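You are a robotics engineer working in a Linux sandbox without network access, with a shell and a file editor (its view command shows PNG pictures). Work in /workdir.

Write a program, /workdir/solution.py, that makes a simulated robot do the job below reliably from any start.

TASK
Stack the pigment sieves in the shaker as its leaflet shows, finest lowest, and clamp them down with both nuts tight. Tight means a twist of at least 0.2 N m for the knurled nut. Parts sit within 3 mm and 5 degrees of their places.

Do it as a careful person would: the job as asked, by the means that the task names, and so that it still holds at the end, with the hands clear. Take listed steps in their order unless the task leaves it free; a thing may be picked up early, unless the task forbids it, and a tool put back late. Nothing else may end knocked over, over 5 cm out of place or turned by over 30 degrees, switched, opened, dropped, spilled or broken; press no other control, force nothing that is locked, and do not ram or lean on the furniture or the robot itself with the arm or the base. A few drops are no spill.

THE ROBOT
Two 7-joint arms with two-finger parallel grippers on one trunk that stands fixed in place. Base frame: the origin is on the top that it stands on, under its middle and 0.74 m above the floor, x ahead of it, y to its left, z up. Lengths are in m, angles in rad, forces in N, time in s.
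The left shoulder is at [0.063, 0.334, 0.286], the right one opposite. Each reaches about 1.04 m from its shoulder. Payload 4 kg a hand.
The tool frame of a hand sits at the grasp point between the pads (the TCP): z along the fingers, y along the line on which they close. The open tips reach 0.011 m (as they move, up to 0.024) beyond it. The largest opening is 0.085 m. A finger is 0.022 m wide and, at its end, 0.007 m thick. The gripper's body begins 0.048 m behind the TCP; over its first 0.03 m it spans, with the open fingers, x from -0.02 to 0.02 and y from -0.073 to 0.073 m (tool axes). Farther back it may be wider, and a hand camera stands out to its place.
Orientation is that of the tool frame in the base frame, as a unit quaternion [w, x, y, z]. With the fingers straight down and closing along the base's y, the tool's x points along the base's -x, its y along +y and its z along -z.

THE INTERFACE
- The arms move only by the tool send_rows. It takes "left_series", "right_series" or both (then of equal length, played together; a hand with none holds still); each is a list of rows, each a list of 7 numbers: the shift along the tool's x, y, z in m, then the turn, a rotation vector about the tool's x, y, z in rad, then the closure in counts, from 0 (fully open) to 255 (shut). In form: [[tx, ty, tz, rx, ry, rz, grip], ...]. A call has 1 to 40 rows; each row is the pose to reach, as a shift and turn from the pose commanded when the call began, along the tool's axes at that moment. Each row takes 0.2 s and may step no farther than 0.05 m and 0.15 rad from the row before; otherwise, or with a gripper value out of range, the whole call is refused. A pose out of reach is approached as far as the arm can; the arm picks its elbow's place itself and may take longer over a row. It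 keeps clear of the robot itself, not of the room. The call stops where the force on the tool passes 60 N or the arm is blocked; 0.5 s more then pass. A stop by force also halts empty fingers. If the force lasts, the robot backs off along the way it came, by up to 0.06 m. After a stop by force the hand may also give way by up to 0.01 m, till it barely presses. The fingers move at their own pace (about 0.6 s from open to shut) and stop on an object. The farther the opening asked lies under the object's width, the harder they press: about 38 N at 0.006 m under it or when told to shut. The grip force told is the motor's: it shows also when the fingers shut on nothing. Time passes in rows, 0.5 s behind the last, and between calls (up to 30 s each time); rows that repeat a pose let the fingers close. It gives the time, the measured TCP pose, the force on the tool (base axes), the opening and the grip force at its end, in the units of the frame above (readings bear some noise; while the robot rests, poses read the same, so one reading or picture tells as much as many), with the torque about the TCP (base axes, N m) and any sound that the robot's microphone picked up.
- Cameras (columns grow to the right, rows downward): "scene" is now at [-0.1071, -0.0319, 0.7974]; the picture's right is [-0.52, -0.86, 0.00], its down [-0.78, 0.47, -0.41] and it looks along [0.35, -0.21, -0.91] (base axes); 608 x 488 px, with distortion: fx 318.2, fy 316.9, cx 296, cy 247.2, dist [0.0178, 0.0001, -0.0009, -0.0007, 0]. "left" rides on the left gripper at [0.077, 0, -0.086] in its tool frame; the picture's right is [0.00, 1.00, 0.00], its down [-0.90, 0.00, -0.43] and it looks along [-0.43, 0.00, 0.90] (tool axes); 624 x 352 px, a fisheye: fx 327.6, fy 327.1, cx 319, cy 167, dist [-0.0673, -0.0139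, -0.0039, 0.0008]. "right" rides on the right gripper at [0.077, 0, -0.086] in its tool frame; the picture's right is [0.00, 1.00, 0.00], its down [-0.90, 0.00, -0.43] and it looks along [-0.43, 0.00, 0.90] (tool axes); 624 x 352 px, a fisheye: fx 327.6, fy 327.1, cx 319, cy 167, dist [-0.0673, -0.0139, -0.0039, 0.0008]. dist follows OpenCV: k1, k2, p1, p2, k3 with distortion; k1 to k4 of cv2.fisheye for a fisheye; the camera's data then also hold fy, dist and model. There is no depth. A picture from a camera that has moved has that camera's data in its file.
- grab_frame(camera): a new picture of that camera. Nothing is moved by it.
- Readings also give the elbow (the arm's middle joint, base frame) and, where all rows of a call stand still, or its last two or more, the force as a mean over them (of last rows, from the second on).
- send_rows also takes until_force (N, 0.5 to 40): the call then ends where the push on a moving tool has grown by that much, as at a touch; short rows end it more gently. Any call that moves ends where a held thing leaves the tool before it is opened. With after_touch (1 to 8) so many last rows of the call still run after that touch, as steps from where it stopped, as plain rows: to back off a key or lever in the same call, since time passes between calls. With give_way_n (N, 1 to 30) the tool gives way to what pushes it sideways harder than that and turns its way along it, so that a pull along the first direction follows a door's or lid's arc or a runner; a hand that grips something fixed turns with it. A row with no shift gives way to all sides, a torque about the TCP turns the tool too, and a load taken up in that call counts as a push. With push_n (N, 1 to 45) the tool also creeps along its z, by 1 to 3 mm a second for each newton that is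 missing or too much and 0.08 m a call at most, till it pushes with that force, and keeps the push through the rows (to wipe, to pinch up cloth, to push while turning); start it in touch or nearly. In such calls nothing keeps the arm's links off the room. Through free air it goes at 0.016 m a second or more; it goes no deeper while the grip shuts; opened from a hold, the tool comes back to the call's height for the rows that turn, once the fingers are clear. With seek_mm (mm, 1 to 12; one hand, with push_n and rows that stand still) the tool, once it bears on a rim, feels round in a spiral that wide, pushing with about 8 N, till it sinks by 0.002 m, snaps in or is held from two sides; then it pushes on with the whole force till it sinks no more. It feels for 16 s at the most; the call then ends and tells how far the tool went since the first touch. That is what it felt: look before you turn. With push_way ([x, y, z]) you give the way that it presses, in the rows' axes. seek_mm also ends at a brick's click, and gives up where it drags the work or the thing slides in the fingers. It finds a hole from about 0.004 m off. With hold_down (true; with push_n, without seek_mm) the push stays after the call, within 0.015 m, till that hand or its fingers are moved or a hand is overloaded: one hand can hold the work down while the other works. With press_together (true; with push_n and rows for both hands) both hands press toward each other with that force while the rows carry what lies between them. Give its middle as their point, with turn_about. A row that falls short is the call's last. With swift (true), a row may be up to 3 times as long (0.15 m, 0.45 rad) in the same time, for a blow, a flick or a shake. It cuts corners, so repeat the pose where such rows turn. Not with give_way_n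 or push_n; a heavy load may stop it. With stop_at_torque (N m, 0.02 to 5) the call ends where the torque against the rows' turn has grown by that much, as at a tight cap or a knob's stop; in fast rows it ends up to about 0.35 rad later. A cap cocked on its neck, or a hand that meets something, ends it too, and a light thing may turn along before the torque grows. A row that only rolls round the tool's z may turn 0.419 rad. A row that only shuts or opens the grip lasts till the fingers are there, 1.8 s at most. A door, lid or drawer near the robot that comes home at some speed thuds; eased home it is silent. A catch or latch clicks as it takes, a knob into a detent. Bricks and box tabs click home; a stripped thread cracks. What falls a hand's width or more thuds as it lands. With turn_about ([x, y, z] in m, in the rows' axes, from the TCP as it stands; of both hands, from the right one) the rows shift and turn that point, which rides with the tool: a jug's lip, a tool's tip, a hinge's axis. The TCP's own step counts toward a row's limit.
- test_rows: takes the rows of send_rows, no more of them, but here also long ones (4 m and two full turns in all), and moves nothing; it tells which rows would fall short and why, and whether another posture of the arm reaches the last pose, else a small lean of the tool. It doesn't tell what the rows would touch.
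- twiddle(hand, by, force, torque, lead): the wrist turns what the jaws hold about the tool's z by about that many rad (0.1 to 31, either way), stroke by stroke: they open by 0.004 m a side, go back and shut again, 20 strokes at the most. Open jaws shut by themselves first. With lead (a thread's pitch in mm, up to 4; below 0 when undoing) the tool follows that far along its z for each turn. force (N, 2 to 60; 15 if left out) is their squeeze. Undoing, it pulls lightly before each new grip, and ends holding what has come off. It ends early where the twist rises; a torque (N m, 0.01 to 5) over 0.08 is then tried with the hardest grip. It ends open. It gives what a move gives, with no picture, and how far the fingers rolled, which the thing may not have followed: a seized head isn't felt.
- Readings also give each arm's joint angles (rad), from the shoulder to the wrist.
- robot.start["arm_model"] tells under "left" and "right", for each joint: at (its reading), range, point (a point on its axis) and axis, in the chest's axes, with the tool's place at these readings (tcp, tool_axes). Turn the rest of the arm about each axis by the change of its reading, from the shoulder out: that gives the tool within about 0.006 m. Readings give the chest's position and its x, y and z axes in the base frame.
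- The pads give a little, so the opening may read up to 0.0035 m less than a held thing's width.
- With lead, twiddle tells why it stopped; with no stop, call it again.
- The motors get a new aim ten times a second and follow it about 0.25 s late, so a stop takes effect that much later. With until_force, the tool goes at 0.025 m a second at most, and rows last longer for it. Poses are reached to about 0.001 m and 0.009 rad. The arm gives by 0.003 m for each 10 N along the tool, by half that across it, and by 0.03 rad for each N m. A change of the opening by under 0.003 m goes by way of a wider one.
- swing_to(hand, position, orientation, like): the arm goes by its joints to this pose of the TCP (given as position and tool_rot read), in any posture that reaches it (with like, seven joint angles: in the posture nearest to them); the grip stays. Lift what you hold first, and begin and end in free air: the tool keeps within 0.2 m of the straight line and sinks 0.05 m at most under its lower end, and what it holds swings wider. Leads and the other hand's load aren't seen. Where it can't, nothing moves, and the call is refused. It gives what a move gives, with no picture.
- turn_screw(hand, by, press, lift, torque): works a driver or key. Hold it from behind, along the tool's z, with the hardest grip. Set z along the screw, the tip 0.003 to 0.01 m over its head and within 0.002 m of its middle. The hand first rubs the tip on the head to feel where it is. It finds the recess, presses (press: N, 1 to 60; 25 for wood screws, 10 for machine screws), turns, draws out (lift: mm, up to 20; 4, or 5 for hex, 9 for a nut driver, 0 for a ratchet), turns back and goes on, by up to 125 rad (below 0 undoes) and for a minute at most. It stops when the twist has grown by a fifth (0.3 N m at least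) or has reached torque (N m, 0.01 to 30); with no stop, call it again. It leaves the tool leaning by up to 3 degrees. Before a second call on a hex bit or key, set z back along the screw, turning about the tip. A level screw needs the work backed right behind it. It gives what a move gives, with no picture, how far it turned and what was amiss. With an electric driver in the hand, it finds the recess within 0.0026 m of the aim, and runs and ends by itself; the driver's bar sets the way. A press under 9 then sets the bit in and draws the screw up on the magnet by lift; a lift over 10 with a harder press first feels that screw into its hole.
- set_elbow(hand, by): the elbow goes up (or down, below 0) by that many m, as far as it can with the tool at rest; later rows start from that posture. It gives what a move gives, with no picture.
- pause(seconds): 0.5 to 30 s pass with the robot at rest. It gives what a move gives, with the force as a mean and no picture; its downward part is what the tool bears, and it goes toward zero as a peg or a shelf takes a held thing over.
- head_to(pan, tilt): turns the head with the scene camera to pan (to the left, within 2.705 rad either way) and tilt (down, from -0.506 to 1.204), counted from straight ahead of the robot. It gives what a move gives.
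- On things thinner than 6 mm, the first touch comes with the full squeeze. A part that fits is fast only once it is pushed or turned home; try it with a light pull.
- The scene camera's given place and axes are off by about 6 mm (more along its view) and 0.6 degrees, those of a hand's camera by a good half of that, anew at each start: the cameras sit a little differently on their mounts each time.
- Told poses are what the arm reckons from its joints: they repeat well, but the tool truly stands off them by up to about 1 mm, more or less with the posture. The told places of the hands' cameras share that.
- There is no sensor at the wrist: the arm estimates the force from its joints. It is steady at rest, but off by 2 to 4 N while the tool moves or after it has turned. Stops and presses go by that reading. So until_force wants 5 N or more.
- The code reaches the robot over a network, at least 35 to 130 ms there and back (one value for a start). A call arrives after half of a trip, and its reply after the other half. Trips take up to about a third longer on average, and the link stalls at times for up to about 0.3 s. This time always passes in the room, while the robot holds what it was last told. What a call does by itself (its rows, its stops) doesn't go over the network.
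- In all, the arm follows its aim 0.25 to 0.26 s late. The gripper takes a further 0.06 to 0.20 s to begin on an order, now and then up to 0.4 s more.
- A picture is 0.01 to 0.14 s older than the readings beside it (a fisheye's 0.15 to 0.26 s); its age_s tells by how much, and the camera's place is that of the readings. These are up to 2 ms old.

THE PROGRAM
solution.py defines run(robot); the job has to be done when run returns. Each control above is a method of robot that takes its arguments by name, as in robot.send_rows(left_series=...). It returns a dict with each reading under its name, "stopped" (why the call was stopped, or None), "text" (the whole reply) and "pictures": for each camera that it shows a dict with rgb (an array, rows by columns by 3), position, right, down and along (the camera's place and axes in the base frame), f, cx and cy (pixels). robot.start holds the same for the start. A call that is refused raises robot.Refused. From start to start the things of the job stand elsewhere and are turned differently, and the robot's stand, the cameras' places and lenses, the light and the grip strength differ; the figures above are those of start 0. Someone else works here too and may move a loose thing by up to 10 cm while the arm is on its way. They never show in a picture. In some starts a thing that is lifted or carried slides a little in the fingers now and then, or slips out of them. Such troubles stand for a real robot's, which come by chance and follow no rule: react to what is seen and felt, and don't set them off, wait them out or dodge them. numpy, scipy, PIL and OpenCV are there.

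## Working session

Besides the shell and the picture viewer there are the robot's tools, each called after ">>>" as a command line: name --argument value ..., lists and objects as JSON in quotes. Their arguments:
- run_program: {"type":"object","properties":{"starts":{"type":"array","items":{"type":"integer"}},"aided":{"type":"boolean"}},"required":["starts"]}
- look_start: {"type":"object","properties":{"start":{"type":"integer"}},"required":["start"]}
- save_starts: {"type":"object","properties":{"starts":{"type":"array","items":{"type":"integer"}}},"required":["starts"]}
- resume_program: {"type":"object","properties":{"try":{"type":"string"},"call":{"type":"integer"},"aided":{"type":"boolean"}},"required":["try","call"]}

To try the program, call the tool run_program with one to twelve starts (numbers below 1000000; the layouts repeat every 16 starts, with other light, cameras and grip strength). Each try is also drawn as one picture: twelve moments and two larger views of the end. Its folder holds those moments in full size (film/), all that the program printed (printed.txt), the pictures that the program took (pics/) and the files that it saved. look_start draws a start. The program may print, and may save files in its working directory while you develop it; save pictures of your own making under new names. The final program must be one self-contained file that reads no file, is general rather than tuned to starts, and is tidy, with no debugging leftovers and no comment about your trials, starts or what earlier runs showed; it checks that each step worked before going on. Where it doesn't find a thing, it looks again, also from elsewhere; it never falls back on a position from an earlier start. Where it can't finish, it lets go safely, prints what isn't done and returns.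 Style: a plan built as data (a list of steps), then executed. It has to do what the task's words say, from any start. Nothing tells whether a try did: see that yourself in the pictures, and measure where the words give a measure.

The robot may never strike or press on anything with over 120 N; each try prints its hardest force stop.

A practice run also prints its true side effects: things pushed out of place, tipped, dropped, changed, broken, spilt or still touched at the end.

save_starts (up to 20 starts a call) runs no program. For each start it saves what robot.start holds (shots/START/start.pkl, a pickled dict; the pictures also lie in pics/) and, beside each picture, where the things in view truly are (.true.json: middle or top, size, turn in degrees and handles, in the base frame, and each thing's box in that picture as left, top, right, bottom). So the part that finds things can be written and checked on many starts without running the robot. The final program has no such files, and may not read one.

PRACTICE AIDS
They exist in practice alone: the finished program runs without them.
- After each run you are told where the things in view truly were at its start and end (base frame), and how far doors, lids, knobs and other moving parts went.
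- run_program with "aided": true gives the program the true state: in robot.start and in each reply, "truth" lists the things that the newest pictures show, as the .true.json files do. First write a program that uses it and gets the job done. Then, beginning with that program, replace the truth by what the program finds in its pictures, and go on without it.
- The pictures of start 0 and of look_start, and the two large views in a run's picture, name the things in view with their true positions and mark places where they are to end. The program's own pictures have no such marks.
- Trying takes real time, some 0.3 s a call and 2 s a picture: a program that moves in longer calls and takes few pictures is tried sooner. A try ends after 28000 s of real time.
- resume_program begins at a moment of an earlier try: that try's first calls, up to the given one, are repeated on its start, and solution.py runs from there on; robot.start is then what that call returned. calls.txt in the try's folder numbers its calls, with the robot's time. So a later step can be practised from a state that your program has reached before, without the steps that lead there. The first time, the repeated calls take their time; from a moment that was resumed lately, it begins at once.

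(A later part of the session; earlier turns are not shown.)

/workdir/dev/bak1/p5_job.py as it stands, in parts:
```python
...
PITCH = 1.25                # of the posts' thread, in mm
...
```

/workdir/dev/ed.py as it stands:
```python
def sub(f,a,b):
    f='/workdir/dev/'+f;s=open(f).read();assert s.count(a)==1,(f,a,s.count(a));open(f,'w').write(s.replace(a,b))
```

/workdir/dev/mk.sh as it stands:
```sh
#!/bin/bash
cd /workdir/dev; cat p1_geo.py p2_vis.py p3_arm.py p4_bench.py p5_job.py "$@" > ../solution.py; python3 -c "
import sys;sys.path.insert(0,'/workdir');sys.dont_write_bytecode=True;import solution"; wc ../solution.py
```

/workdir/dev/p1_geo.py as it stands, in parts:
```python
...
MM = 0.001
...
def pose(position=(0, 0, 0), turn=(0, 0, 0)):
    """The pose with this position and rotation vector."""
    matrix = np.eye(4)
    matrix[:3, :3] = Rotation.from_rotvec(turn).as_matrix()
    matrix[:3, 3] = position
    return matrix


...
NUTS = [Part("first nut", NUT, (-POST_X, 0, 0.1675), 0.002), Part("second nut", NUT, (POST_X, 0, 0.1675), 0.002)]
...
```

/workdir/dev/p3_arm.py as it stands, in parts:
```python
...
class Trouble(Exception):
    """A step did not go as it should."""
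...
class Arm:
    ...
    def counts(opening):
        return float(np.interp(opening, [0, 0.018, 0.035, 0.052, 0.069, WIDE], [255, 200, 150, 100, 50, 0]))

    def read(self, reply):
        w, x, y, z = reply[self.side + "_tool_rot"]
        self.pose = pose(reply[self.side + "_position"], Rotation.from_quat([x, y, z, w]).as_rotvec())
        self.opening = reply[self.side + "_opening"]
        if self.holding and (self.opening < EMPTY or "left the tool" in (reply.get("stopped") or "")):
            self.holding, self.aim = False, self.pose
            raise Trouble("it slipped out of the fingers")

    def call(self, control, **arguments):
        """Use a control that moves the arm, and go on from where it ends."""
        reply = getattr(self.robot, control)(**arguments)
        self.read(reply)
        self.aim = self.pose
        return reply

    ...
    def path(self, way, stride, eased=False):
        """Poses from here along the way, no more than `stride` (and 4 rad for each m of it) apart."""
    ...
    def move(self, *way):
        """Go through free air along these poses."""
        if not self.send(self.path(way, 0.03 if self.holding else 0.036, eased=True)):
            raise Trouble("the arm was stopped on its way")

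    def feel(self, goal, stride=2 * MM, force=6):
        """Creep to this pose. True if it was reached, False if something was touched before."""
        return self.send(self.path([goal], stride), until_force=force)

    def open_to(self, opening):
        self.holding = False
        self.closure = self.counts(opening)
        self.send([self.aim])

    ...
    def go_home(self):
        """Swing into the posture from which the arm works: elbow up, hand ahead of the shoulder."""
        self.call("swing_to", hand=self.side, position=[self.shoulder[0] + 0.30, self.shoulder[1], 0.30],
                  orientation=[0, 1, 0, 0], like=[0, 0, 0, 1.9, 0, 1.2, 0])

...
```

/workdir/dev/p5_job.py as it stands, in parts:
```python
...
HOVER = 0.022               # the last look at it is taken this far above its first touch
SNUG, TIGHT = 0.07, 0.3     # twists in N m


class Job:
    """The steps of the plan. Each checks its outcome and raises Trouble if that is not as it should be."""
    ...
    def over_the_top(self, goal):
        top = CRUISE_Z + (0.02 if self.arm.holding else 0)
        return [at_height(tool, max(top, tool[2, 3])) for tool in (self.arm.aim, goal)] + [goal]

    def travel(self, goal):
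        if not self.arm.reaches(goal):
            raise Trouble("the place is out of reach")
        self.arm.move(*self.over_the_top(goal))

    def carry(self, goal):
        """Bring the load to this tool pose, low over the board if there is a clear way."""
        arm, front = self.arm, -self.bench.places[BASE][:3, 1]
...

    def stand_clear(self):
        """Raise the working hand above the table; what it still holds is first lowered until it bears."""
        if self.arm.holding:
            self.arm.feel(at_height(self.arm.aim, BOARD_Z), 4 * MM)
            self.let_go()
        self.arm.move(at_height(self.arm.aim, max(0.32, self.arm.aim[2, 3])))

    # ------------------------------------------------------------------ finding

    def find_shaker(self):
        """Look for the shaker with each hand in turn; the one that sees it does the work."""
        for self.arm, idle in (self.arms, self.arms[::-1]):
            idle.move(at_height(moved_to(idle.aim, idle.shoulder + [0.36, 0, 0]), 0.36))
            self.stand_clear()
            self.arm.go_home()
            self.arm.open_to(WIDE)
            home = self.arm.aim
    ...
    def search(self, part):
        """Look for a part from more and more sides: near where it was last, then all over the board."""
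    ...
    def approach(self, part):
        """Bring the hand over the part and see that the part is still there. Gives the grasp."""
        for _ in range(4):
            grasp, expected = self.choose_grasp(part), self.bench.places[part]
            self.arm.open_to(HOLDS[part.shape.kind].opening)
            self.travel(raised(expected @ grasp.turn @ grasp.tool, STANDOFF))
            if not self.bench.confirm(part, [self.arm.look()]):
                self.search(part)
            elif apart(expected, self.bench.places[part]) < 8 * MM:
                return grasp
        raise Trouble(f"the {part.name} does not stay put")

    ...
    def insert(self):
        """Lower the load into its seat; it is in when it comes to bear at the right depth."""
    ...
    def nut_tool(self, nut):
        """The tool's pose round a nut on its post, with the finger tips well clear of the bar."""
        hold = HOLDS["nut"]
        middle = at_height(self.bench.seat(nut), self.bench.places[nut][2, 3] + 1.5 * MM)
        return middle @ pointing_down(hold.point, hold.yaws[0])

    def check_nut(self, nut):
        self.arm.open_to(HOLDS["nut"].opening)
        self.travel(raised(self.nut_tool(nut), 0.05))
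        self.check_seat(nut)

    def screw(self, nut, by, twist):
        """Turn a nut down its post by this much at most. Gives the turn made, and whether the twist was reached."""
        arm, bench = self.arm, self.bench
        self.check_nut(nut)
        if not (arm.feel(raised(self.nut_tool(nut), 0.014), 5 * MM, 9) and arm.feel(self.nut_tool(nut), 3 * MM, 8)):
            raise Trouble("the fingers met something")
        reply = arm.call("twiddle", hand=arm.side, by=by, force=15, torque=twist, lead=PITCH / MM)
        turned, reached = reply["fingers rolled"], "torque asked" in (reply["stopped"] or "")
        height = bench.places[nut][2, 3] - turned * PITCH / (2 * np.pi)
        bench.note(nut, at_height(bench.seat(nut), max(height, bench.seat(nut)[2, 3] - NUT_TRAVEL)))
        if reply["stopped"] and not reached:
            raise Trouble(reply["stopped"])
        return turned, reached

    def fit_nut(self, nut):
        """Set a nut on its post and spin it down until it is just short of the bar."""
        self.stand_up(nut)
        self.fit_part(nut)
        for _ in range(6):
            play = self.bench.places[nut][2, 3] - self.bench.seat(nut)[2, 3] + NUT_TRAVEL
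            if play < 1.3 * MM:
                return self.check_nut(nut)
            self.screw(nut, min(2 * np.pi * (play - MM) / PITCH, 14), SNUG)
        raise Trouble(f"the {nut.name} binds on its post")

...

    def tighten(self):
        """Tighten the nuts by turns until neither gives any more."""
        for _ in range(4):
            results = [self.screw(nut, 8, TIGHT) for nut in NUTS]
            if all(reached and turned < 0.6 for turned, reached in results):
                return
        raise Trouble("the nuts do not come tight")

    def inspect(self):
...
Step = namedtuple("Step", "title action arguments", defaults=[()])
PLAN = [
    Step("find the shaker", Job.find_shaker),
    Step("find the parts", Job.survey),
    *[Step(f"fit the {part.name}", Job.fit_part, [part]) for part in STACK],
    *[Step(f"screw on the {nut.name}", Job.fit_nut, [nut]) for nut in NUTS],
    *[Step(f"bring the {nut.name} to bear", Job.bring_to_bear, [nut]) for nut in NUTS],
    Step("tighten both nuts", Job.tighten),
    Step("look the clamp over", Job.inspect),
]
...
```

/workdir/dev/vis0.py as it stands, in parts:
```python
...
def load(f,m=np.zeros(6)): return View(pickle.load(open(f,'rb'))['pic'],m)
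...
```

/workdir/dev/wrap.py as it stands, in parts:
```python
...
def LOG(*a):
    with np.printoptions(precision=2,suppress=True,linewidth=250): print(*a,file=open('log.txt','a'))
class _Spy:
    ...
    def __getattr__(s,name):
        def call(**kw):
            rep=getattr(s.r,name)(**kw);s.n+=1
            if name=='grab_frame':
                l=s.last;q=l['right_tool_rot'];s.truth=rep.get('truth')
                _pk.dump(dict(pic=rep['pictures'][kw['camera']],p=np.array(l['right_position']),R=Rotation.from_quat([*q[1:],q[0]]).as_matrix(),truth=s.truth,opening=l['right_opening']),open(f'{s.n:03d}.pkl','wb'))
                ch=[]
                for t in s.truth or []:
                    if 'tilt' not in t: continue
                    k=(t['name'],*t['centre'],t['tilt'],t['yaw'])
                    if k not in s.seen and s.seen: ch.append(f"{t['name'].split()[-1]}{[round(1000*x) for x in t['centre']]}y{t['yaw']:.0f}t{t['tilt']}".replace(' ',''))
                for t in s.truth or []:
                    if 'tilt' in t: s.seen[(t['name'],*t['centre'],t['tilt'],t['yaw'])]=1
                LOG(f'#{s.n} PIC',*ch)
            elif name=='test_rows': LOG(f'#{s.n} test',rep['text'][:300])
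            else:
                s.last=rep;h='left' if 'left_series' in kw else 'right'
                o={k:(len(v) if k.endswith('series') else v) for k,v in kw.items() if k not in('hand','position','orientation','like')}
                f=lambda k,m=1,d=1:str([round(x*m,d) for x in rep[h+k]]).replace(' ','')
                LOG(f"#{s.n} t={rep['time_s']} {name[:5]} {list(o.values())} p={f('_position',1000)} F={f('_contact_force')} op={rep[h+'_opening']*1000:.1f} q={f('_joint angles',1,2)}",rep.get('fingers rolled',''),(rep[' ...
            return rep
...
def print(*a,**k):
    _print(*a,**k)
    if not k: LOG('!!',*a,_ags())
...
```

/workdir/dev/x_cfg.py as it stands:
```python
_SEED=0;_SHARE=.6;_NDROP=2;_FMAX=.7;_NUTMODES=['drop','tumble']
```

```bash
cd /workdir/dev && cat > q3.py <<'EOF'
import sys,re
for d in sys.argv[1:]:
    out=[];mx=0;m7=0
    for l in open(d+'/log.txt'):
        m=re.search(r'q=\[(\S+)\]',l)
        if m and 'left' not in l:
            q=eval(m[1])
            if abs(q[2])>abs(mx): mx=q[2]
            if abs(q[6])>abs(m7) and int(l[1:].split()[0])>4: m7=q[6]
            if ' swing ' in l: out.append('H')
        if l.startswith('== grasp') or ' twidd ' in l: out.append(('t' if 'twidd' in l else '')+f'{mx:.1f}');mx=0
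    print(d[-7:],*out[:24],'q7',m7)
EOF
python3 q3.py ../runs/016_*; grep -n "twidd\|!!\|swing" ../runs/016_start8/log.txt | cut -c1-200 | head -40
```

```text
start10 H 1.5 -0.6 -0.6 -0.4 -0.2 -0.2 -0.5 -0.5 -0.5 0.5 -0.1 0.6 1.1 1.3 1.4 t1.0 t0.3 0.2 -0.4 t-0.4 t-0.3 t0.2 t-0.2 q7 -1.66
start11 H 1.1 -0.3 -0.3 0.3 0.3 -0.3 -0.3 0.2 t0.4 t0.2 0.2 t-0.2 t-0.2 t0.2 t0.2 t0.2 t-0.1 t0.2 t0.2 t0.5 t0.3 t0.3 t0.2 q7 -1.76
start12 H 0.7 -0.4 -0.4 -0.2 0.2 0.2 -0.4 -0.4 0.5 0.1 0.7 t0.5 t0.3 0.2 -0.4 t-0.4 t-0.3 t0.2 t-0.2 t0.2 t-0.1 t0.2 t0.2 q7 1.7
start13 H 1.2 -0.5 0.5 0.8 1.3 0.8 0.9 0.9 0.8 0.8 1.5 t1.1 t0.4 0.2 -0.4 t-0.4 t-0.3 t0.2 t-0.2 t-0.1 t-0.2 t-0.2 t-0.2 q7 2.25
start14 H -0.6 -0.4 -0.4 -0.2 -0.2 -0.5 -0.5 0.0 0.4 1.1 t0.6 t0.3 0.2 t-0.2 t-0.2 t0.3 t0.2 t-0.2 t-0.2 t-0.2 t-0.2 q7 -1.65
_start7 H -0.6 -0.6 -0.6 -0.6 -0.4 -0.4 -0.7 -1.1 -1.1 -0.6 -0.5 t-0.5 t0.1 0.1 -0.5 t-0.5 t-0.3 t0.2 t-0.2 t0.2 t0.1 t0.2 t0.2 q7 1.73
_start8 H 0.7 -0.4 -0.4 0.2 0.2 -0.5 -0.7 -0.7 -0.4 -0.0 0.4 1.1 1.3 t0.9 t0.4 0.2 -0.4 -1.0 -1.2 -1.2 t-1.2 t-1.2 q7 -3.07
_start9 H 0.6 -0.5 -0.5 -0.3 -0.3 -0.7 -0.7 -0.1 t0.1 t0.2 0.2 t-0.2 t-0.2 t0.2 t-0.2 t0.2 t0.2 t0.2 t-0.2 q7 -1.7
3:#3 t=13.2 swing [] p=[360.4,-335.3,300.0] F=[-5.1,-2.0,-0.6] op=85.3 q=[0.16,0.0,0.18,1.89,0.0,1.26,0.02]  
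183:!! Could not fit the 1000 um sieve: injected drop. 
240:!! Could not fit the cover: injected drop. 
324:!! Could not screw on the first nut: injected drop. 
424:#309 t=617.6 twidd [14, 15, 0.07, 1.25] p=[270.5,-390.9,202.5] F=[1.2,1.9,0.2] op=35.9 q=[-0.04,-0.08,0.23,2.31,0.02,0.9,-1.18] 13.998 
433:#316 t=688.0 twidd [np.float64(13.648015351590386), 15, 0.07, 1.25] p=[270.8,-390.5,199.4] F=[0.9,-0.1,-2.3] op=36.7 q=[-0.14,-0.07,0.14,2.32,0.02,0.88,-0.82] 13.648 
458:!! Could not screw on the second nut: injected drop. 
536:!! Could not screw on the second nut: it slipped out of the fingers. 
584:#438 t=973.6 twidd [14, 15, 0.07, 1.25] p=[270.1,-269.8,202.3] F=[0.8,0.5,0.7] op=35.9 q=[-1.28,-0.3,-1.22,2.29,-0.35,0.98,-1.15] 13.998 
593:#445 t=1038.4 twidd [np.float64(13.648015351590248), 15, 0.07, 1.25] p=[270.5,-270.2,200.0] F=[2.5,3.5,2.2] op=38.0 q=[-1.9,-1.07,-0.89,2.29,-0.76,1.68,-2.95] 13.648 
596:!! Could not screw on the second nut: the arm fell short of its pose. 
600:!! Could not screw on the second nut: the arm fell short of its pose. 
604:!! Could not screw on the second nut: the arm fell short of its pose. 
608:!! Could not screw on the second nut: the arm fell short of its pose. 
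611:!! Could not take the hand away: the arm fell short of its pose. 
614:!! Could not take the hand away: the arm fell short of its pose. 
617:!! Could not take the hand away: the arm fell short of its pose. 
620:!! Could not take the hand away: the arm fell short of its pose. 
623:!! Could not take the hand away: the arm fell short of its pose. 
626:!! Could not take the hand away: the arm fell short of its pose. 
628:!! Not done: screw on the second nut; bring the first nut to bear; bring the second nut to bear; tighten both nuts; look the clamp over. 
```

```bash
cd /workdir/dev && sed -n '560,612p' ../runs/016_start8/log.txt | grep -v "PIC\|confirm\|pause" | cut -c1-210
```

```text
  grip [-0.0,-0.0,27.0]y-90.0t180.0 (a=1.00 d=[0,0,-0,0,0,0.0])
#422 t=893.2 send_ [19] p=[270.7,-269.8,227.2] F=[0.8,0.3,0.2] op=23.5 q=[-0.83,-0.18,-0.93,2.22,-0.16,1.03,-0.0]  
  grip [-0.0,-0.0,27.0]y-90.0t180.0 (a=0.73 d=[0,0.1,-0.5,0,0,0.0])
#425 t=895.7 send_ [3, 8] p=[271.2,-271.0,214.8] F=[0.1,0.6,-2.4] op=23.5 q=[-0.84,-0.14,-0.96,2.25,-0.14,0.97,-0.04]  
#426 t=897.1 send_ [4, 6] p=[271.1,-271.1,208.8] F=[-1.4,2.1,-0.6] op=23.5 q=[-0.84,-0.11,-0.98,2.26,-0.12,0.95,-0.07]  
#427 t=898.6 send_ [6, 6] p=[271.1,-270.2,204.0] F=[-0.6,-2.3,2.7] op=23.5 q=[-0.84,-0.1,-1.0,2.27,-0.1,0.92,-0.1]  stopped in row 4 (right hand): the force on the tool changed by as much as was asked; the comm
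#428 t=900.2 send_ [1] p=[271.1,-270.2,203.9] F=[-0.9,-1.1,1.0] op=39.9 q=[-0.84,-0.1,-1.0,2.27,-0.1,0.92,-0.1]  
#429 t=901.5 send_ [3] p=[271.0,-270.2,253.9] F=[2.1,-2.1,-0.4] op=39.9 q=[-0.81,-0.23,-0.85,2.16,-0.19,1.15,0.05]  
#432 t=903.6 send_ [1] p=[271.1,-270.4,253.8] F=[0.7,-2.2,0.7] op=39.9 q=[-0.81,-0.23,-0.85,2.15,-0.19,1.15,0.04]  
#433 t=904.8 send_ [3] p=[270.2,-270.8,254.9] F=[1.9,-2.3,-0.2] op=39.9 q=[-0.81,-0.23,-0.84,2.15,-0.19,1.15,0.05]  
#436 t=908.4 send_ [8, 9] p=[270.0,-270.6,219.0] F=[-2.7,0.8,-0.4] op=39.9 q=[-0.81,-0.15,-0.93,2.24,-0.14,0.99,-0.03]  
#437 t=910.0 send_ [5, 8] p=[269.4,-270.2,205.1] F=[2.0,0.5,0.8] op=39.9 q=[-0.81,-0.11,-0.97,2.28,-0.11,0.93,-0.09]  
#438 t=973.6 twidd [14, 15, 0.07, 1.25] p=[270.1,-269.8,202.3] F=[0.8,0.5,0.7] op=35.9 q=[-1.28,-0.3,-1.22,2.29,-0.35,0.98,-1.15] 13.998 
#439 t=974.6 send_ [1] p=[270.0,-269.8,202.2] F=[1.0,0.7,0.4] op=39.9 q=[-1.28,-0.3,-1.22,2.29,-0.35,0.98,-1.15]  
#440 t=978.9 send_ [18] p=[270.7,-270.2,252.1] F=[1.8,0.1,0.4] op=39.9 q=[-0.68,-0.21,-0.78,2.16,-0.15,1.13,-0.02]  
#443 t=982.4 send_ [8, 9] p=[269.8,-270.3,216.2] F=[-0.1,0.7,0.2] op=39.9 q=[-0.68,-0.12,-0.84,2.25,-0.11,0.98,-0.1]  
#444 t=984.2 send_ [5, 8] p=[269.8,-270.1,202.4] F=[-0.6,-3.2,-0.5] op=39.9 q=[-0.68,-0.07,-0.87,2.28,-0.08,0.92,-0.14]  
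#445 t=1038.4 twidd [np.float64(13.648015351590248), 15, 0.07, 1.25] p=[270.5,-270.2,200.0] F=[2.5,3.5,2.2] op=38.0 q=[-1.9,-1.07,-0.89,2.29,-0.76,1.68,-2.95] 13.648 
#446 t=1039.8 send_ [1] p=[270.5,-270.2,199.9] F=[2.7,3.4,2.0] op=39.9 q=[-1.9,-1.07,-0.89,2.29,-0.76,1.68,-2.95]  
#447 t=1042.5 send_ [26] p=[269.6,-270.7,230.1] F=[3.1,4.5,3.2] op=39.9 q=[-2.17,-1.29,-0.61,2.23,-0.66,2.05,-3.06]  
!! Could not screw on the second nut: the arm fell short of its pose. 
#448 t=1043.3 send_ [1] p=[269.7,-270.7,230.2] F=[3.0,4.4,4.3] op=39.9 q=[-2.17,-1.29,-0.61,2.23,-0.66,2.05,-3.06]  
#449 t=1044.1 send_ [1] p=[269.7,-270.7,230.2] F=[2.9,4.3,4.6] op=39.9 q=[-2.17,-1.29,-0.61,2.23,-0.66,2.05,-3.06]  
#450 t=1045.5 send_ [20] p=[269.0,-273.0,230.4] F=[4.0,4.3,3.7] op=39.9 q=[-2.17,-1.28,-0.6,2.23,-0.66,2.05,-3.07]  
!! Could not screw on the second nut: the arm fell short of its pose. 
#451 t=1046.3 send_ [1] p=[269.0,-272.9,230.4] F=[4.2,4.1,4.0] op=39.9 q=[-2.17,-1.28,-0.6,2.23,-0.66,2.05,-3.07]  
#452 t=1047.2 send_ [1] p=[269.0,-272.9,230.4] F=[4.3,4.2,3.7] op=39.9 q=[-2.17,-1.28,-0.6,2.23,-0.66,2.05,-3.07]  
#453 t=1048.6 send_ [20] p=[267.2,-274.4,229.4] F=[3.1,2.9,3.1] op=39.9 q=[-2.18,-1.28,-0.6,2.24,-0.65,2.04,-3.07]  
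!! Could not screw on the second nut: the arm fell short of its pose. 
#454 t=1049.4 send_ [1] p=[267.3,-274.4,229.3] F=[3.3,3.0,3.0] op=39.9 q=[-2.18,-1.28,-0.6,2.24,-0.65,2.04,-3.07]  
#455 t=1050.2 send_ [1] p=[267.3,-274.4,229.3] F=[3.6,3.6,3.5] op=39.9 q=[-2.18,-1.28,-0.6,2.24,-0.65,2.04,-3.07]  
#456 t=1051.6 send_ [19] p=[265.6,-276.2,229.2] F=[4.0,2.9,2.7] op=39.9 q=[-2.2,-1.29,-0.59,2.24,-0.64,2.05,-3.07]  
!! Could not screw on the second nut: the arm fell short of its pose. 
#457 t=1052.4 send_ [1] p=[265.7,-276.2,229.2] F=[4.1,3.0,3.0] op=39.9 q=[-2.2,-1.29,-0.59,2.24,-0.64,2.05,-3.07]  
#458 t=1053.3 send_ [4] p=[265.1,-277.1,235.8] F=[2.4,4.0,3.3] op=39.9 q=[-2.2,-1.27,-0.58,2.23,-0.63,2.05,-3.07]  
!! Could not take the hand away: the arm fell short of its pose. 
#459 t=1054.1 send_ [1] p=[265.0,-277.1,235.6] F=[2.6,4.7,3.4] op=39.9 q=[-2.2,-1.27,-0.58,2.23,-0.63,2.05,-3.07]  
```

```bash
cd /workdir/dev && mkdir -p bak2 && cp p*.py bak2/ && cat > /tmp/e1.py <<'EOF'
import sys;sys.path.insert(0,'/workdir/dev')
from ed import sub
sub('p3_arm.py','''        self.opening = reply[self.side + "_opening"]
''','''        self.opening = reply[self.side + "_opening"]
        self.wound_up = abs(reply[self.side + "_joint angles"][2]) > 0.5    # the upper arm has drifted round
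''')
sub('p5_job.py','''            raise Trouble("the place is out of reach")
        self.arm.move(*self.over_the_top(goal))
''','''            raise Trouble("the place is out of reach")
        if self.arm.wound_up and not self.arm.holding:
            self.straighten_arm()
        self.arm.move(*self.over_the_top(goal))
''')
sub('p5_job.py','''    # ------------------------------------------------------------------ finding
''','''    def straighten_arm(self):
        self.arm.call("set_elbow", hand=self.arm.side, by=0.3)
        self.stand_clear()
        self.arm.go_home()

    # ------------------------------------------------------------------ finding
''')
sub('p5_job.py','''        """Bring the hand over the part and see that the part is still there. Gives the grasp."""
''','''        """Bring the hand over the part and see that the part is still there. Gives the grasp."""
        if self.load:
            raise Trouble(f"the hand is not rid of the {self.load.name}")
''')
sub('p5_job.py','''SNUG, TIGHT = 0.07, 0.3     # twists in N m
''','''
# Twists in N m: that of a nut which just bears, and those with which it is tightened, in turn, till it
# stands one. All lie over the 0.2 that is asked; the lesser ones are for fingers that slip at the greater.
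SNUG = 0.07
TIGHT = (0.4, 0.4, 0.4, 0.3, 0.3, 0.25, 0.25)
''')
sub('p5_job.py','''        if reply["stopped"] and not reached:
''','''        if reply["stopped"] and not reached and "turns too hard" not in reply["stopped"]:
''')
sub('p5_job.py','''            if play < 1.3 * MM:
                return self.check_nut(nut)
            self.screw(nut, min(2 * np.pi * (play - MM) / PITCH, 14), SNUG)
''','''            if play < MM:
                return self.check_nut(nut)
            self.screw(nut, min(2 * np.pi * (play - 0.6 * MM) / PITCH, 15), SNUG)
''')
sub('p5_job.py','''    def tighten(self):
        """Tighten the nuts by turns until neither gives any more."""
        for _ in range(4):
            results = [self.screw(nut, 8, TIGHT) for nut in NUTS]
            if all(reached and turned < 0.6 for turned, reached in results):
                return
        raise Trouble("the nuts do not come tight")
''','''    def tighten(self, nut, twists):
        """Twist a nut until it stands the twist with no more turn than the fingers' own play."""
        for twist in twists:
            turned, reached = self.screw(nut, 4, twist)
            if reached and turned < 1:
                return
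        raise Trouble(f"the {nut.name} does not come tight")
''')
sub('p5_job.py','''    *[Step(f"bring the {nut.name} to bear", Job.bring_to_bear, [nut]) for nut in NUTS],
    Step("tighten both nuts", Job.tighten),
''','''    Step("bring the first nut to bear", Job.bring_to_bear, [NUTS[0]]),
    Step("tighten the first nut", Job.tighten, [NUTS[0], TIGHT]),
    Step("bring the second nut to bear", Job.bring_to_bear, [NUTS[1]]),
    Step("tighten the second nut", Job.tighten, [NUTS[1], TIGHT]),
    Step("feel that the first nut is still tight", Job.tighten, [NUTS[0], TIGHT[-3:]]),
''')
sub('wrap.py',''' op={rep[h+'_opening']*1000:.1f} q=''',''' op={rep[h+'_opening']*1000:.1f} g={rep[h+'_gripper_force']:.0f} q=''')
EOF
python3 /tmp/e1.py && cat > x_probe.py <<'EOF'
# ---- dev only: after the job, twists each nut with the full grip to see whether it still gives
def _probe(self):
    arm=self.arm
    for nut in NUTS:
        self.check_nut(nut)
        arm.feel(self.nut_tool(nut),5*MM,9)
        def yaw():
            t=arm.robot.grab_frame(camera='right')['truth']
            return [x['yaw'] for x in t if x['name']=='knurled nut' and abs(x['centre'][1]-arm.pose[1,3])<.02][0],[(x['yaw'],x['centre']) for x in t if 'shaker' in x['name']]
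        ys=[yaw()[0]];T=arm.aim;tq=[]
        for k in range(2):
            arm.move(T@pose(turn=[0,0,-.6]));arm.open_to(0)
            r=arm.call('send_rows',right_series=[[0,0,0,0,0,.1*k,255] for k in range(1,13)])
            arm.closure=arm.counts(.036);o=arm.call('send_rows',right_series=[[0]*6+[arm.closure]])
            y,s=yaw();ys.append(y);tq.append(round(r['right_torque'][2]-o['right_torque'][2],2))
        LOG('## probe',nut.name,ys,tq,s,r['right_gripper_force'],r['text'].split('head pan')[1][22:].replace('\n',' '))
PLAN.append(Step('probe',_probe))
EOF
echo "_SEED=1;_SHARE=.4;_NDROP=1;_FMAX=.7;_NUTMODES=['drop','tumble']" > x_cfg.py; ./mk.sh wrap.py x_cfg.py x_drop.py x_probe.py; nproc
```

```text
 1339  7595 65750 ../solution.py
2
```

>>> run_program --starts '[11,8,15,16,17,18,20,21]' --aided true

```text
start 11: the program ran to its end; ended at 1212 s after 397 calls; force stops 0; side effects: none; picture: runs/024_start11/film.png
truly, at the start (base frame, m): catch pan middle [0.206, -0.085, 0.026], turned 90.0 degrees; test sieve middle [0.321, -0.575, 0.026], turned 112.0 degrees; test sieve middle [0.261, -0.19, 0.026], turned 77.0 degrees; test sieve middle [0.241, -0.475, 0.026], turned 103.0 degrees; test sieve middle [0.336, -0.09, 0.026], turned 68.0 degrees; sieve cover middle [0.201, -0.575, 0.026], turned 90.0 degrees; clamp bar middle [0.416, -0.33, 0.023], turned 90.0 degrees; knurled nut middle [0.391, -0.474, 0.017], turned -90.0 degrees; knurled nut middle [0.391, -0.186, 0.017], turned -90.0 degrees; sieve shaker base middle [0.271, -0.33, 0.094], turned 90.0 degrees; sieve board middle [0.301, -0.33, 0.01], turned 90.0 degrees; painting t-shirt middle [0.312, -0.774, 0.038], its own corners (two of the hem, then the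 upper outer ends) [[0.32, -0.854, 0.006], [0.308, -0.782, 0.005], [0.41, -0.725, 0.005], [0.236, -0.829, 0.005]], the middle of its top edge [0.336, -0.687, 0.012], 20% lying open; empty paint tube middle [0.211, 0.098, 0.045], turned 90.0 degrees; basket middle [0.321, -0.778, 0.035], turned 0.0 degrees; brass nozzle middle [0.211, 0.158, 0.029], turned 90.0 degrees
truly, at the end (base frame, m): catch pan middle [0.272, -0.33, 0.037], turned 89.0 degrees; test sieve middle [0.271, -0.33, 0.063], turned 91.0 degrees; test sieve middle [0.271, -0.331, 0.089], turned 90.0 degrees; test sieve middle [0.271, -0.331, 0.115], turned 90.0 degrees; test sieve middle [0.271, -0.33, 0.141], turned 89.0 degrees; sieve cover middle [0.271, -0.331, 0.168], turned 90.0 degrees; clamp bar middle [0.272, -0.331, 0.165], turned 90.0 degrees; knurled nut middle [0.271, -0.39, 0.176], turned 85.0 degrees; knurled nut middle [0.271, -0.27, 0.177], turned -61.0 degrees; sieve shaker base middle [0.271, -0.33, 0.094], turned 90.0 degrees; sieve board middle [0.301, -0.33, 0.01], turned 90.0 degrees; brass nozzle middle [0.211, 0.158, 0.029], turned 90.0 degrees; brass screw cap middle [0.206, 0.44, 0.008], turned -90.0 degrees; palm knob middle [0.211, 0.51, 0.012], turned -90.0 degrees
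The sieves are stacked and clamped.

start 8: the program ran to its end; ended at 1150 s after 382 calls; force stops 0; side effects: none; picture: runs/024_start8/film.png
truly, at the start (base frame, m): catch pan middle [0.206, -0.085, 0.026], turned 90.0 degrees; test sieve middle [0.321, -0.575, 0.026], turned 112.0 degrees; test sieve middle [0.261, -0.19, 0.026], turned 77.0 degrees; test sieve middle [0.241, -0.475, 0.026], turned 103.0 degrees; test sieve middle [0.336, -0.09, 0.026], turned 68.0 degrees; sieve cover middle [0.201, -0.575, 0.026], turned 90.0 degrees; clamp bar middle [0.416, -0.33, 0.023], turned 90.0 degrees; knurled nut middle [0.391, -0.474, 0.017], turned -90.0 degrees; knurled nut middle [0.391, -0.186, 0.017], turned -90.0 degrees; sieve shaker base middle [0.271, -0.33, 0.094], turned 90.0 degrees; sieve board middle [0.301, -0.33, 0.01], turned 90.0 degrees; painting t-shirt middle [0.312, -0.774, 0.038], its own corners (two of the hem, then the upper outer ends) [[0.32, -0.854, 0.006], [0.309, -0.782, 0.005], [0.41, -0.725, 0.005], [0.236, -0.829, 0.005]], the middle of its top edge [0.336, -0.686, 0.012], 20% lying open; empty paint tube middle [0.211, 0.098, 0.045], turned 90.0 degrees; basket middle [0.321, -0.778, 0.035], turned 0.0 degrees
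truly, at the end (base frame, m): catch pan middle [0.272, -0.33, 0.037], turned 90.0 degrees; test sieve middle [0.272, -0.33, 0.063], turned 90.0 degrees; test sieve middle [0.271, -0.33, 0.089], turned 90.0 degrees; test sieve middle [0.272, -0.331, 0.115], turned 91.0 degrees; test sieve middle [0.272, -0.331, 0.141], turned 90.0 degrees; sieve cover middle [0.273, -0.331, 0.168], turned 90.0 degrees; clamp bar middle [0.272, -0.331, 0.165], turned 90.0 degrees; knurled nut middle [0.271, -0.39, 0.176], turned 87.0 degrees; knurled nut middle [0.272, -0.27, 0.177], turned -60.0 degrees; sieve shaker base middle [0.272, -0.33, 0.094], turned 90.0 degrees; sieve board middle [0.301, -0.33, 0.01], turned 90.0 degrees; brass nozzle middle [0.211, 0.158, 0.029], turned 90.0 degrees; brass screw cap middle [0.206, 0.44, 0.008], turned -90.0 degrees; palm knob middle [0.211, 0.51, 0.012], turned -90.0 degrees
The sieves are stacked and clamped.

start 15: the program ran to its end; ended at 1080 s after 399 calls; force stops 0; side effects: none; picture: runs/024_start15/film.png
truly, at the start (base frame, m): catch pan middle [0.206, -0.085, 0.026], turned 90.0 degrees; test sieve middle [0.321, -0.575, 0.026], turned 112.0 degrees; test sieve middle [0.261, -0.19, 0.026], turned 77.0 degrees; test sieve middle [0.241, -0.475, 0.026], turned 103.0 degrees; test sieve middle [0.336, -0.09, 0.026], turned 68.0 degrees; sieve cover middle [0.201, -0.575, 0.026], turned 90.0 degrees; clamp bar middle [0.416, -0.33, 0.023], turned 90.0 degrees; knurled nut middle [0.391, -0.474, 0.017], turned -90.0 degrees; knurled nut middle [0.391, -0.186, 0.017], turned -90.0 degrees; painting t-shirt middle [0.312, -0.774, 0.038], its own corners (two of the hem, then the upper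 outer ends) [[0.32, -0.854, 0.006], [0.308, -0.782, 0.005], [0.41, -0.725, 0.005], [0.236, -0.829, 0.005]], the middle of its top edge [0.336, -0.687, 0.012], 20% lying open; basket middle [0.321, -0.778, 0.035], turned 0.0 degrees; empty paint tube middle [0.211, 0.098, 0.045], turned 90.0 degrees
truly, at the end (base frame, m): catch pan middle [0.271, -0.33, 0.037], turned 88.0 degrees; test sieve middle [0.271, -0.331, 0.063], turned 90.0 degrees; test sieve middle [0.271, -0.33, 0.089], turned 89.0 degrees; test sieve middle [0.271, -0.331, 0.115], turned 89.0 degrees; test sieve middle [0.271, -0.331, 0.141], turned 89.0 degrees; sieve cover middle [0.271, -0.331, 0.168], turned 84.0 degrees; clamp bar middle [0.272, -0.331, 0.165], turned 89.0 degrees; knurled nut middle [0.271, -0.39, 0.176], turned 65.0 degrees; knurled nut middle [0.272, -0.27, 0.177], turned -62.0 degrees; sieve shaker base middle [0.271, -0.33, 0.094], turned 89.0 degrees; sieve board middle [0.301, -0.33, 0.01], turned 90.0 degrees; brass nozzle middle [0.211, 0.158, 0.029], turned 90.0 degrees; brass screw cap middle [0.206, 0.44, 0.008], turned -90.0 degrees; palm knob middle [0.211, 0.51, 0.012], turned -90.0 degrees; empty paint tube middle [0.211, 0.098, 0.045], turned 90.0 degrees
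Could not fit the 125 um sieve: the fingers met something.
Could not fit the clamp bar: it slipped out of the fingers.
The sieves are stacked and clamped.

start 16: the program ran to its end; ended at 1039 s after 373 calls; force stops 0; side effects: none; picture: runs/024_start16/film.png
truly, at the start (base frame, m): catch pan middle [0.206, -0.085, 0.026], turned 90.0 degrees; test sieve middle [0.321, -0.575, 0.026], turned 112.0 degrees; test sieve middle [0.261, -0.19, 0.026], turned 77.0 degrees; test sieve middle [0.241, -0.475, 0.026], turned 103.0 degrees; test sieve middle [0.336, -0.09, 0.026], turned 68.0 degrees; sieve cover middle [0.201, -0.575, 0.026], turned 90.0 degrees; clamp bar middle [0.416, -0.33, 0.023], turned 90.0 degrees; knurled nut middle [0.391, -0.474, 0.017], turned -90.0 degrees; knurled nut middle [0.391, -0.186, 0.017], turned -90.0 degrees; painting t-shirt middle [0.312, -0.774, 0.038], its own corners (two of the hem, then the upper outer ends) [[0.32, -0.854, 0.006], [0.308, -0.782, 0.005], [0.41, -0.725, 0.005], [0.236, -0.829, 0.005]], the middle of its top edge [0.336, -0.687, 0.012], 20% lying open; basket middle [0.321, -0.778, 0.035], turned 0.0 degrees; sieve board middle [0.301, -0.33, 0.01], turned 90.0 degrees; sieve shaker base middle [0.271, -0.33, 0.094], turned 90.0 degrees; empty paint tube middle [0.211, 0.098, 0.045], turned 90.0 degrees
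truly, at the end (base frame, m): catch pan middle [0.271, -0.33, 0.037], turned 88.0 degrees; test sieve middle [0.271, -0.33, 0.063], turned 89.0 degrees; test sieve middle [0.271, -0.33, 0.089], turned 89.0 degrees; test sieve middle [0.271, -0.33, 0.115], turned 89.0 degrees; test sieve middle [0.271, -0.33, 0.141], turned 89.0 degrees; sieve cover middle [0.271, -0.331, 0.168], turned 89.0 degrees; clamp bar middle [0.272, -0.331, 0.165], turned 90.0 degrees; knurled nut middle [0.271, -0.39, 0.176], turned 85.0 degrees; knurled nut middle [0.271, -0.27, 0.177], turned -61.0 degrees; sieve shaker base middle [0.271, -0.33, 0.094], turned 90.0 degrees; sieve board middle [0.301, -0.33, 0.01], turned 90.0 degrees; brass nozzle middle [0.211, 0.158, 0.029], turned 90.0 degrees; brass screw cap middle [0.206, 0.44, 0.008], turned -90.0 degrees; palm knob middle [0.211, 0.51, 0.012], turned -90.0 degrees; empty paint tube middle [0.211, 0.098, 0.045], turned 90.0 degrees
Could not fit the catch pan: the fingers met something.
The sieves are stacked and clamped.

start 17: the program ran to its end; ended at 843 s after 440 calls; force stops 0; side effects: none; picture: runs/024_start17/film.png
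truly, at the start (base frame, m): catch pan middle [0.206, -0.085, 0.026], turned 90.0 degrees; test sieve middle [0.321, -0.575, 0.026], turned 112.0 degrees; test sieve middle [0.261, -0.19, 0.026], turned 77.0 degrees; test sieve middle [0.241, -0.475, 0.026], turned 103.0 degrees; test sieve middle [0.336, -0.09, 0.026], turned 68.0 degrees; sieve cover middle [0.201, -0.575, 0.026], turned 90.0 degrees; clamp bar middle [0.416, -0.33, 0.023], turned 90.0 degrees; knurled nut middle [0.391, -0.474, 0.017], turned -90.0 degrees; knurled nut middle [0.391, -0.186, 0.017], turned -90.0 degrees; painting t-shirt middle [0.312, -0.774, 0.038], its own corners (two of the hem, then the upper outer ends) [[0.32, -0.854, 0.006], [0.309, -0.782, 0.005], [0.41, -0.725, 0.005], [0.236, -0.829, 0.005]], the middle of its top edge [0.336, -0.686, 0.012], 20% lying open; basket middle [0.321, -0.778, 0.035], turned 0.0 degrees; sieve board middle [0.301, -0.33, 0.01], turned 90.0 degrees; sieve shaker base middle [0.271, -0.33, 0.094], turned 90.0 degrees; empty paint tube middle [0.211, 0.098, 0.045], turned 90.0 degrees; brass nozzle middle [0.211, 0.158, 0.029], turned 90.0 degrees
truly, at the end (base frame, m): catch pan middle [0.271, -0.33, 0.038], turned 90.0 degrees; test sieve middle [0.272, -0.33, 0.064], turned 91.0 degrees; test sieve middle [0.271, -0.33, 0.09], turned 89.0 degrees; test sieve middle [0.271, -0.33, 0.116], turned 90.0 degrees; test sieve middle [0.271, -0.33, 0.142], turned 90.0 degrees; sieve cover middle [0.272, -0.33, 0.169], turned 90.0 degrees; clamp bar middle [0.271, -0.33, 0.166], turned 90.0 degrees; knurled nut middle [0.435, -0.171, 0.017], turned 43.0 degrees; knurled nut middle [0.391, -0.186, 0.017], turned -90.0 degrees; sieve shaker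 base middle [0.271, -0.33, 0.094], turned 90.0 degrees; sieve board middle [0.301, -0.33, 0.01], turned 90.0 degrees; brass nozzle middle [0.211, 0.158, 0.029], turned 90.0 degrees; brass screw cap middle [0.206, 0.44, 0.008], turned -90.0 degrees
Could not fit the clamp bar: injected drop.
Could not screw on the first nut: the fingers missed the first nut.
Could not screw on the first nut: injected drop.
Could not screw on the first nut: the first nut does not come to stand upright.
Could not screw on the first nut: the place is out of reach.
Could not screw on the first nut: the first nut does not sit right in the fingers.
Could not screw on the first nut: the place is out of reach.
Not done: screw on the first nut; screw on the second nut; bring the first nut to bear; tighten the first nut; bring the second nut to bear; tighten the second nut; feel that the first nut is still tight; look the clamp over; probe.

start 18: the program ran to its end; ended at 1062 s after 409 calls; force stops 0; side effects: none; picture: runs/024_start18/film.png
truly, at the start (base frame, m): catch pan middle [0.206, -0.085, 0.026], turned 90.0 degrees; test sieve middle [0.321, -0.575, 0.026], turned 112.0 degrees; test sieve middle [0.261, -0.19, 0.026], turned 77.0 degrees; test sieve middle [0.241, -0.475, 0.026], turned 103.0 degrees; test sieve middle [0.336, -0.09, 0.026], turned 68.0 degrees; sieve cover middle [0.201, -0.575, 0.026], turned 90.0 degrees; clamp bar middle [0.416, -0.33, 0.023], turned 90.0 degrees; knurled nut middle [0.391, -0.474, 0.017], turned -90.0 degrees; knurled nut middle [0.391, -0.186, 0.017], turned -90.0 degrees; sieve shaker base middle [0.271, -0.33, 0.094], turned 90.0 degrees; sieve board middle [0.301, -0.33, 0.01], turned 90.0 degrees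; empty paint tube middle [0.211, 0.098, 0.045], turned 90.0 degrees; brass nozzle middle [0.211, 0.158, 0.029], turned 90.0 degrees
truly, at the end (base frame, m): catch pan middle [0.271, -0.33, 0.037], turned 89.0 degrees; test sieve middle [0.27, -0.331, 0.063], turned 89.0 degrees; test sieve middle [0.27, -0.331, 0.089], turned 89.0 degrees; test sieve middle [0.271, -0.331, 0.115], turned 89.0 degrees; test sieve middle [0.272, -0.331, 0.141], turned 89.0 degrees; sieve cover middle [0.272, -0.331, 0.168], turned 89.0 degrees; clamp bar middle [0.272, -0.331, 0.165], turned 89.0 degrees; knurled nut middle [0.271, -0.39, 0.176], turned 86.0 degrees; knurled nut middle [0.272, -0.27, 0.177], turned -66.0 degrees; sieve shaker base middle [0.271, -0.33, 0.094], turned 89.0 degrees; sieve board middle [0.301, -0.33, 0.01], turned 90.0 degrees; brass nozzle middle [0.211, 0.158, 0.029], turned 90.0 degrees; brass screw cap middle [0.206, 0.44, 0.008], turned -90.0 degrees; palm knob middle [0.211, 0.51, 0.012], turned -90.0 degrees; leaflet middle [-0.114, -0.297, 0.133], turned 85.0 degrees
Could not fit the 500 um sieve: the 500 um sieve does not sit in its place.
Could not screw on the second nut: it slipped out of the fingers.
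The sieves are stacked and clamped.

start 20: the program ran to its end; ended at 1257 s after 449 calls; force stops 0; side effects: none; picture: runs/024_start20/film.png
truly, at the start (base frame, m): catch pan middle [0.206, -0.085, 0.026], turned 90.0 degrees; test sieve middle [0.321, -0.575, 0.026], turned 112.0 degrees; test sieve middle [0.261, -0.19, 0.026], turned 77.0 degrees; test sieve middle [0.241, -0.475, 0.026], turned 103.0 degrees; test sieve middle [0.336, -0.09, 0.026], turned 68.0 degrees; sieve cover middle [0.201, -0.575, 0.026], turned 90.0 degrees; clamp bar middle [0.416, -0.33, 0.023], turned 90.0 degrees; knurled nut middle [0.391, -0.474, 0.017], turned -90.0 degrees; knurled nut middle [0.391, -0.186, 0.017], turned -90.0 degrees; sieve shaker base middle [0.271, -0.33, 0.094], turned 90.0 degrees; sieve board middle [0.301, -0.33, 0.01], turned 90.0 degrees; empty paint tube middle [0.211, 0.098, 0.045], turned 90.0 degrees; painting t-shirt middle [0.312, -0.774, 0.038], its own corners (two of the hem, then the upper outer ends) [[0.32, -0.854, 0.006], [0.308, -0.782, 0.005], [0.41, -0.725, 0.005], [0.236, -0.829, 0.005]], the middle of its top edge [0.336, -0.687, 0.012], 20% lying open; basket middle [0.321, -0.778, 0.035], turned 0.0 degrees; brass nozzle middle [0.211, 0.158, 0.029], turned 90.0 degrees
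truly, at the end (base frame, m): catch pan middle [0.272, -0.33, 0.037], turned 91.0 degrees; test sieve middle [0.272, -0.33, 0.063], turned 30.0 degrees; test sieve middle [0.272, -0.331, 0.089], turned 90.0 degrees; test sieve middle [0.272, -0.331, 0.115], turned 89.0 degrees; test sieve middle [0.272, -0.331, 0.141], turned 90.0 degrees; sieve cover middle [0.273, -0.332, 0.168], turned 90.0 degrees; clamp bar middle [0.272, -0.331, 0.165], turned 90.0 degrees; knurled nut middle [0.272, -0.39, 0.176], turned 65.0 degrees; knurled nut middle [0.272, -0.27, 0.177], turned -59.0 degrees; sieve shaker base middle [0.272, -0.33, 0.094], turned 90.0 degrees; sieve board middle [0.301, -0.33, 0.01], turned 90.0 degrees; brass nozzle middle [0.211, 0.158, 0.029], turned 90.0 degrees; brass screw cap middle [0.206, 0.44, 0.008], turned -90.0 degrees; palm knob middle [0.211, 0.51, 0.012], turned -90.0 degrees
Could not fit the 125 um sieve: injected drop.
Could not screw on the first nut: injected drop.
Could not screw on the second nut: injected drop.
The sieves are stacked and clamped.

start 21: the program ran to its end; ended at 1090 s after 364 calls; force stops 0; side effects: none; picture: runs/024_start21/film.png
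truly, at the start (base frame, m): catch pan middle [0.206, -0.085, 0.026], turned 90.0 degrees; test sieve middle [0.321, -0.575, 0.026], turned 112.0 degrees; test sieve middle [0.261, -0.19, 0.026], turned 77.0 degrees; test sieve middle [0.241, -0.475, 0.026], turned 103.0 degrees; test sieve middle [0.336, -0.09, 0.026], turned 68.0 degrees; sieve cover middle [0.201, -0.575, 0.026], turned 90.0 degrees; clamp bar middle [0.416, -0.33, 0.023], turned 90.0 degrees; knurled nut middle [0.391, -0.474, 0.017], turned -90.0 degrees; knurled nut middle [0.391, -0.186, 0.017], turned -90.0 degrees; painting t-shirt middle [0.312, -0.774, 0.038], its own corners (two of the hem, then the upper outer ends) [[0.32, -0.854, 0.006], [0.309, -0.782, 0.005], [0.41, -0.725, 0.005], [0.236, -0.829, 0.005]], the middle of its top edge [0.336, -0.686, 0.012], 20% lying open; basket middle [0.321, -0.778, 0.035], turned 0.0 degrees; sieve shaker base middle [0.271, -0.33, 0.094], turned 90.0 degrees; sieve board middle [0.301, -0.33, 0.01], turned 90.0 degrees; empty paint tube middle [0.211, 0.098, 0.045], turned 90.0 degrees
truly, at the end (base frame, m): catch pan middle [0.272, -0.33, 0.037], turned 89.0 degrees; test sieve middle [0.272, -0.33, 0.063], turned 90.0 degrees; test sieve middle [0.272, -0.33, 0.089], turned 89.0 degrees; test sieve middle [0.272, -0.33, 0.115], turned 89.0 degrees; test sieve middle [0.272, -0.331, 0.141], turned 89.0 degrees; sieve cover middle [0.273, -0.331, 0.168], turned 93.0 degrees; clamp bar middle [0.272, -0.331, 0.165], turned 89.0 degrees; knurled nut middle [0.271, -0.39, 0.176], turned 85.0 degrees; knurled nut middle [0.272, -0.27, 0.177], turned -61.0 degrees; sieve shaker base middle [0.271, -0.33, 0.094], turned 90.0 degrees; sieve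 board middle [0.301, -0.33, 0.01], turned 90.0 degrees; brass nozzle middle [0.211, 0.158, 0.029], turned 90.0 degrees; brass screw cap middle [0.206, 0.44, 0.008], turned -90.0 degrees; palm knob middle [0.211, 0.51, 0.012], turned -90.0 degrees
The sieves are stacked and clamped.
```

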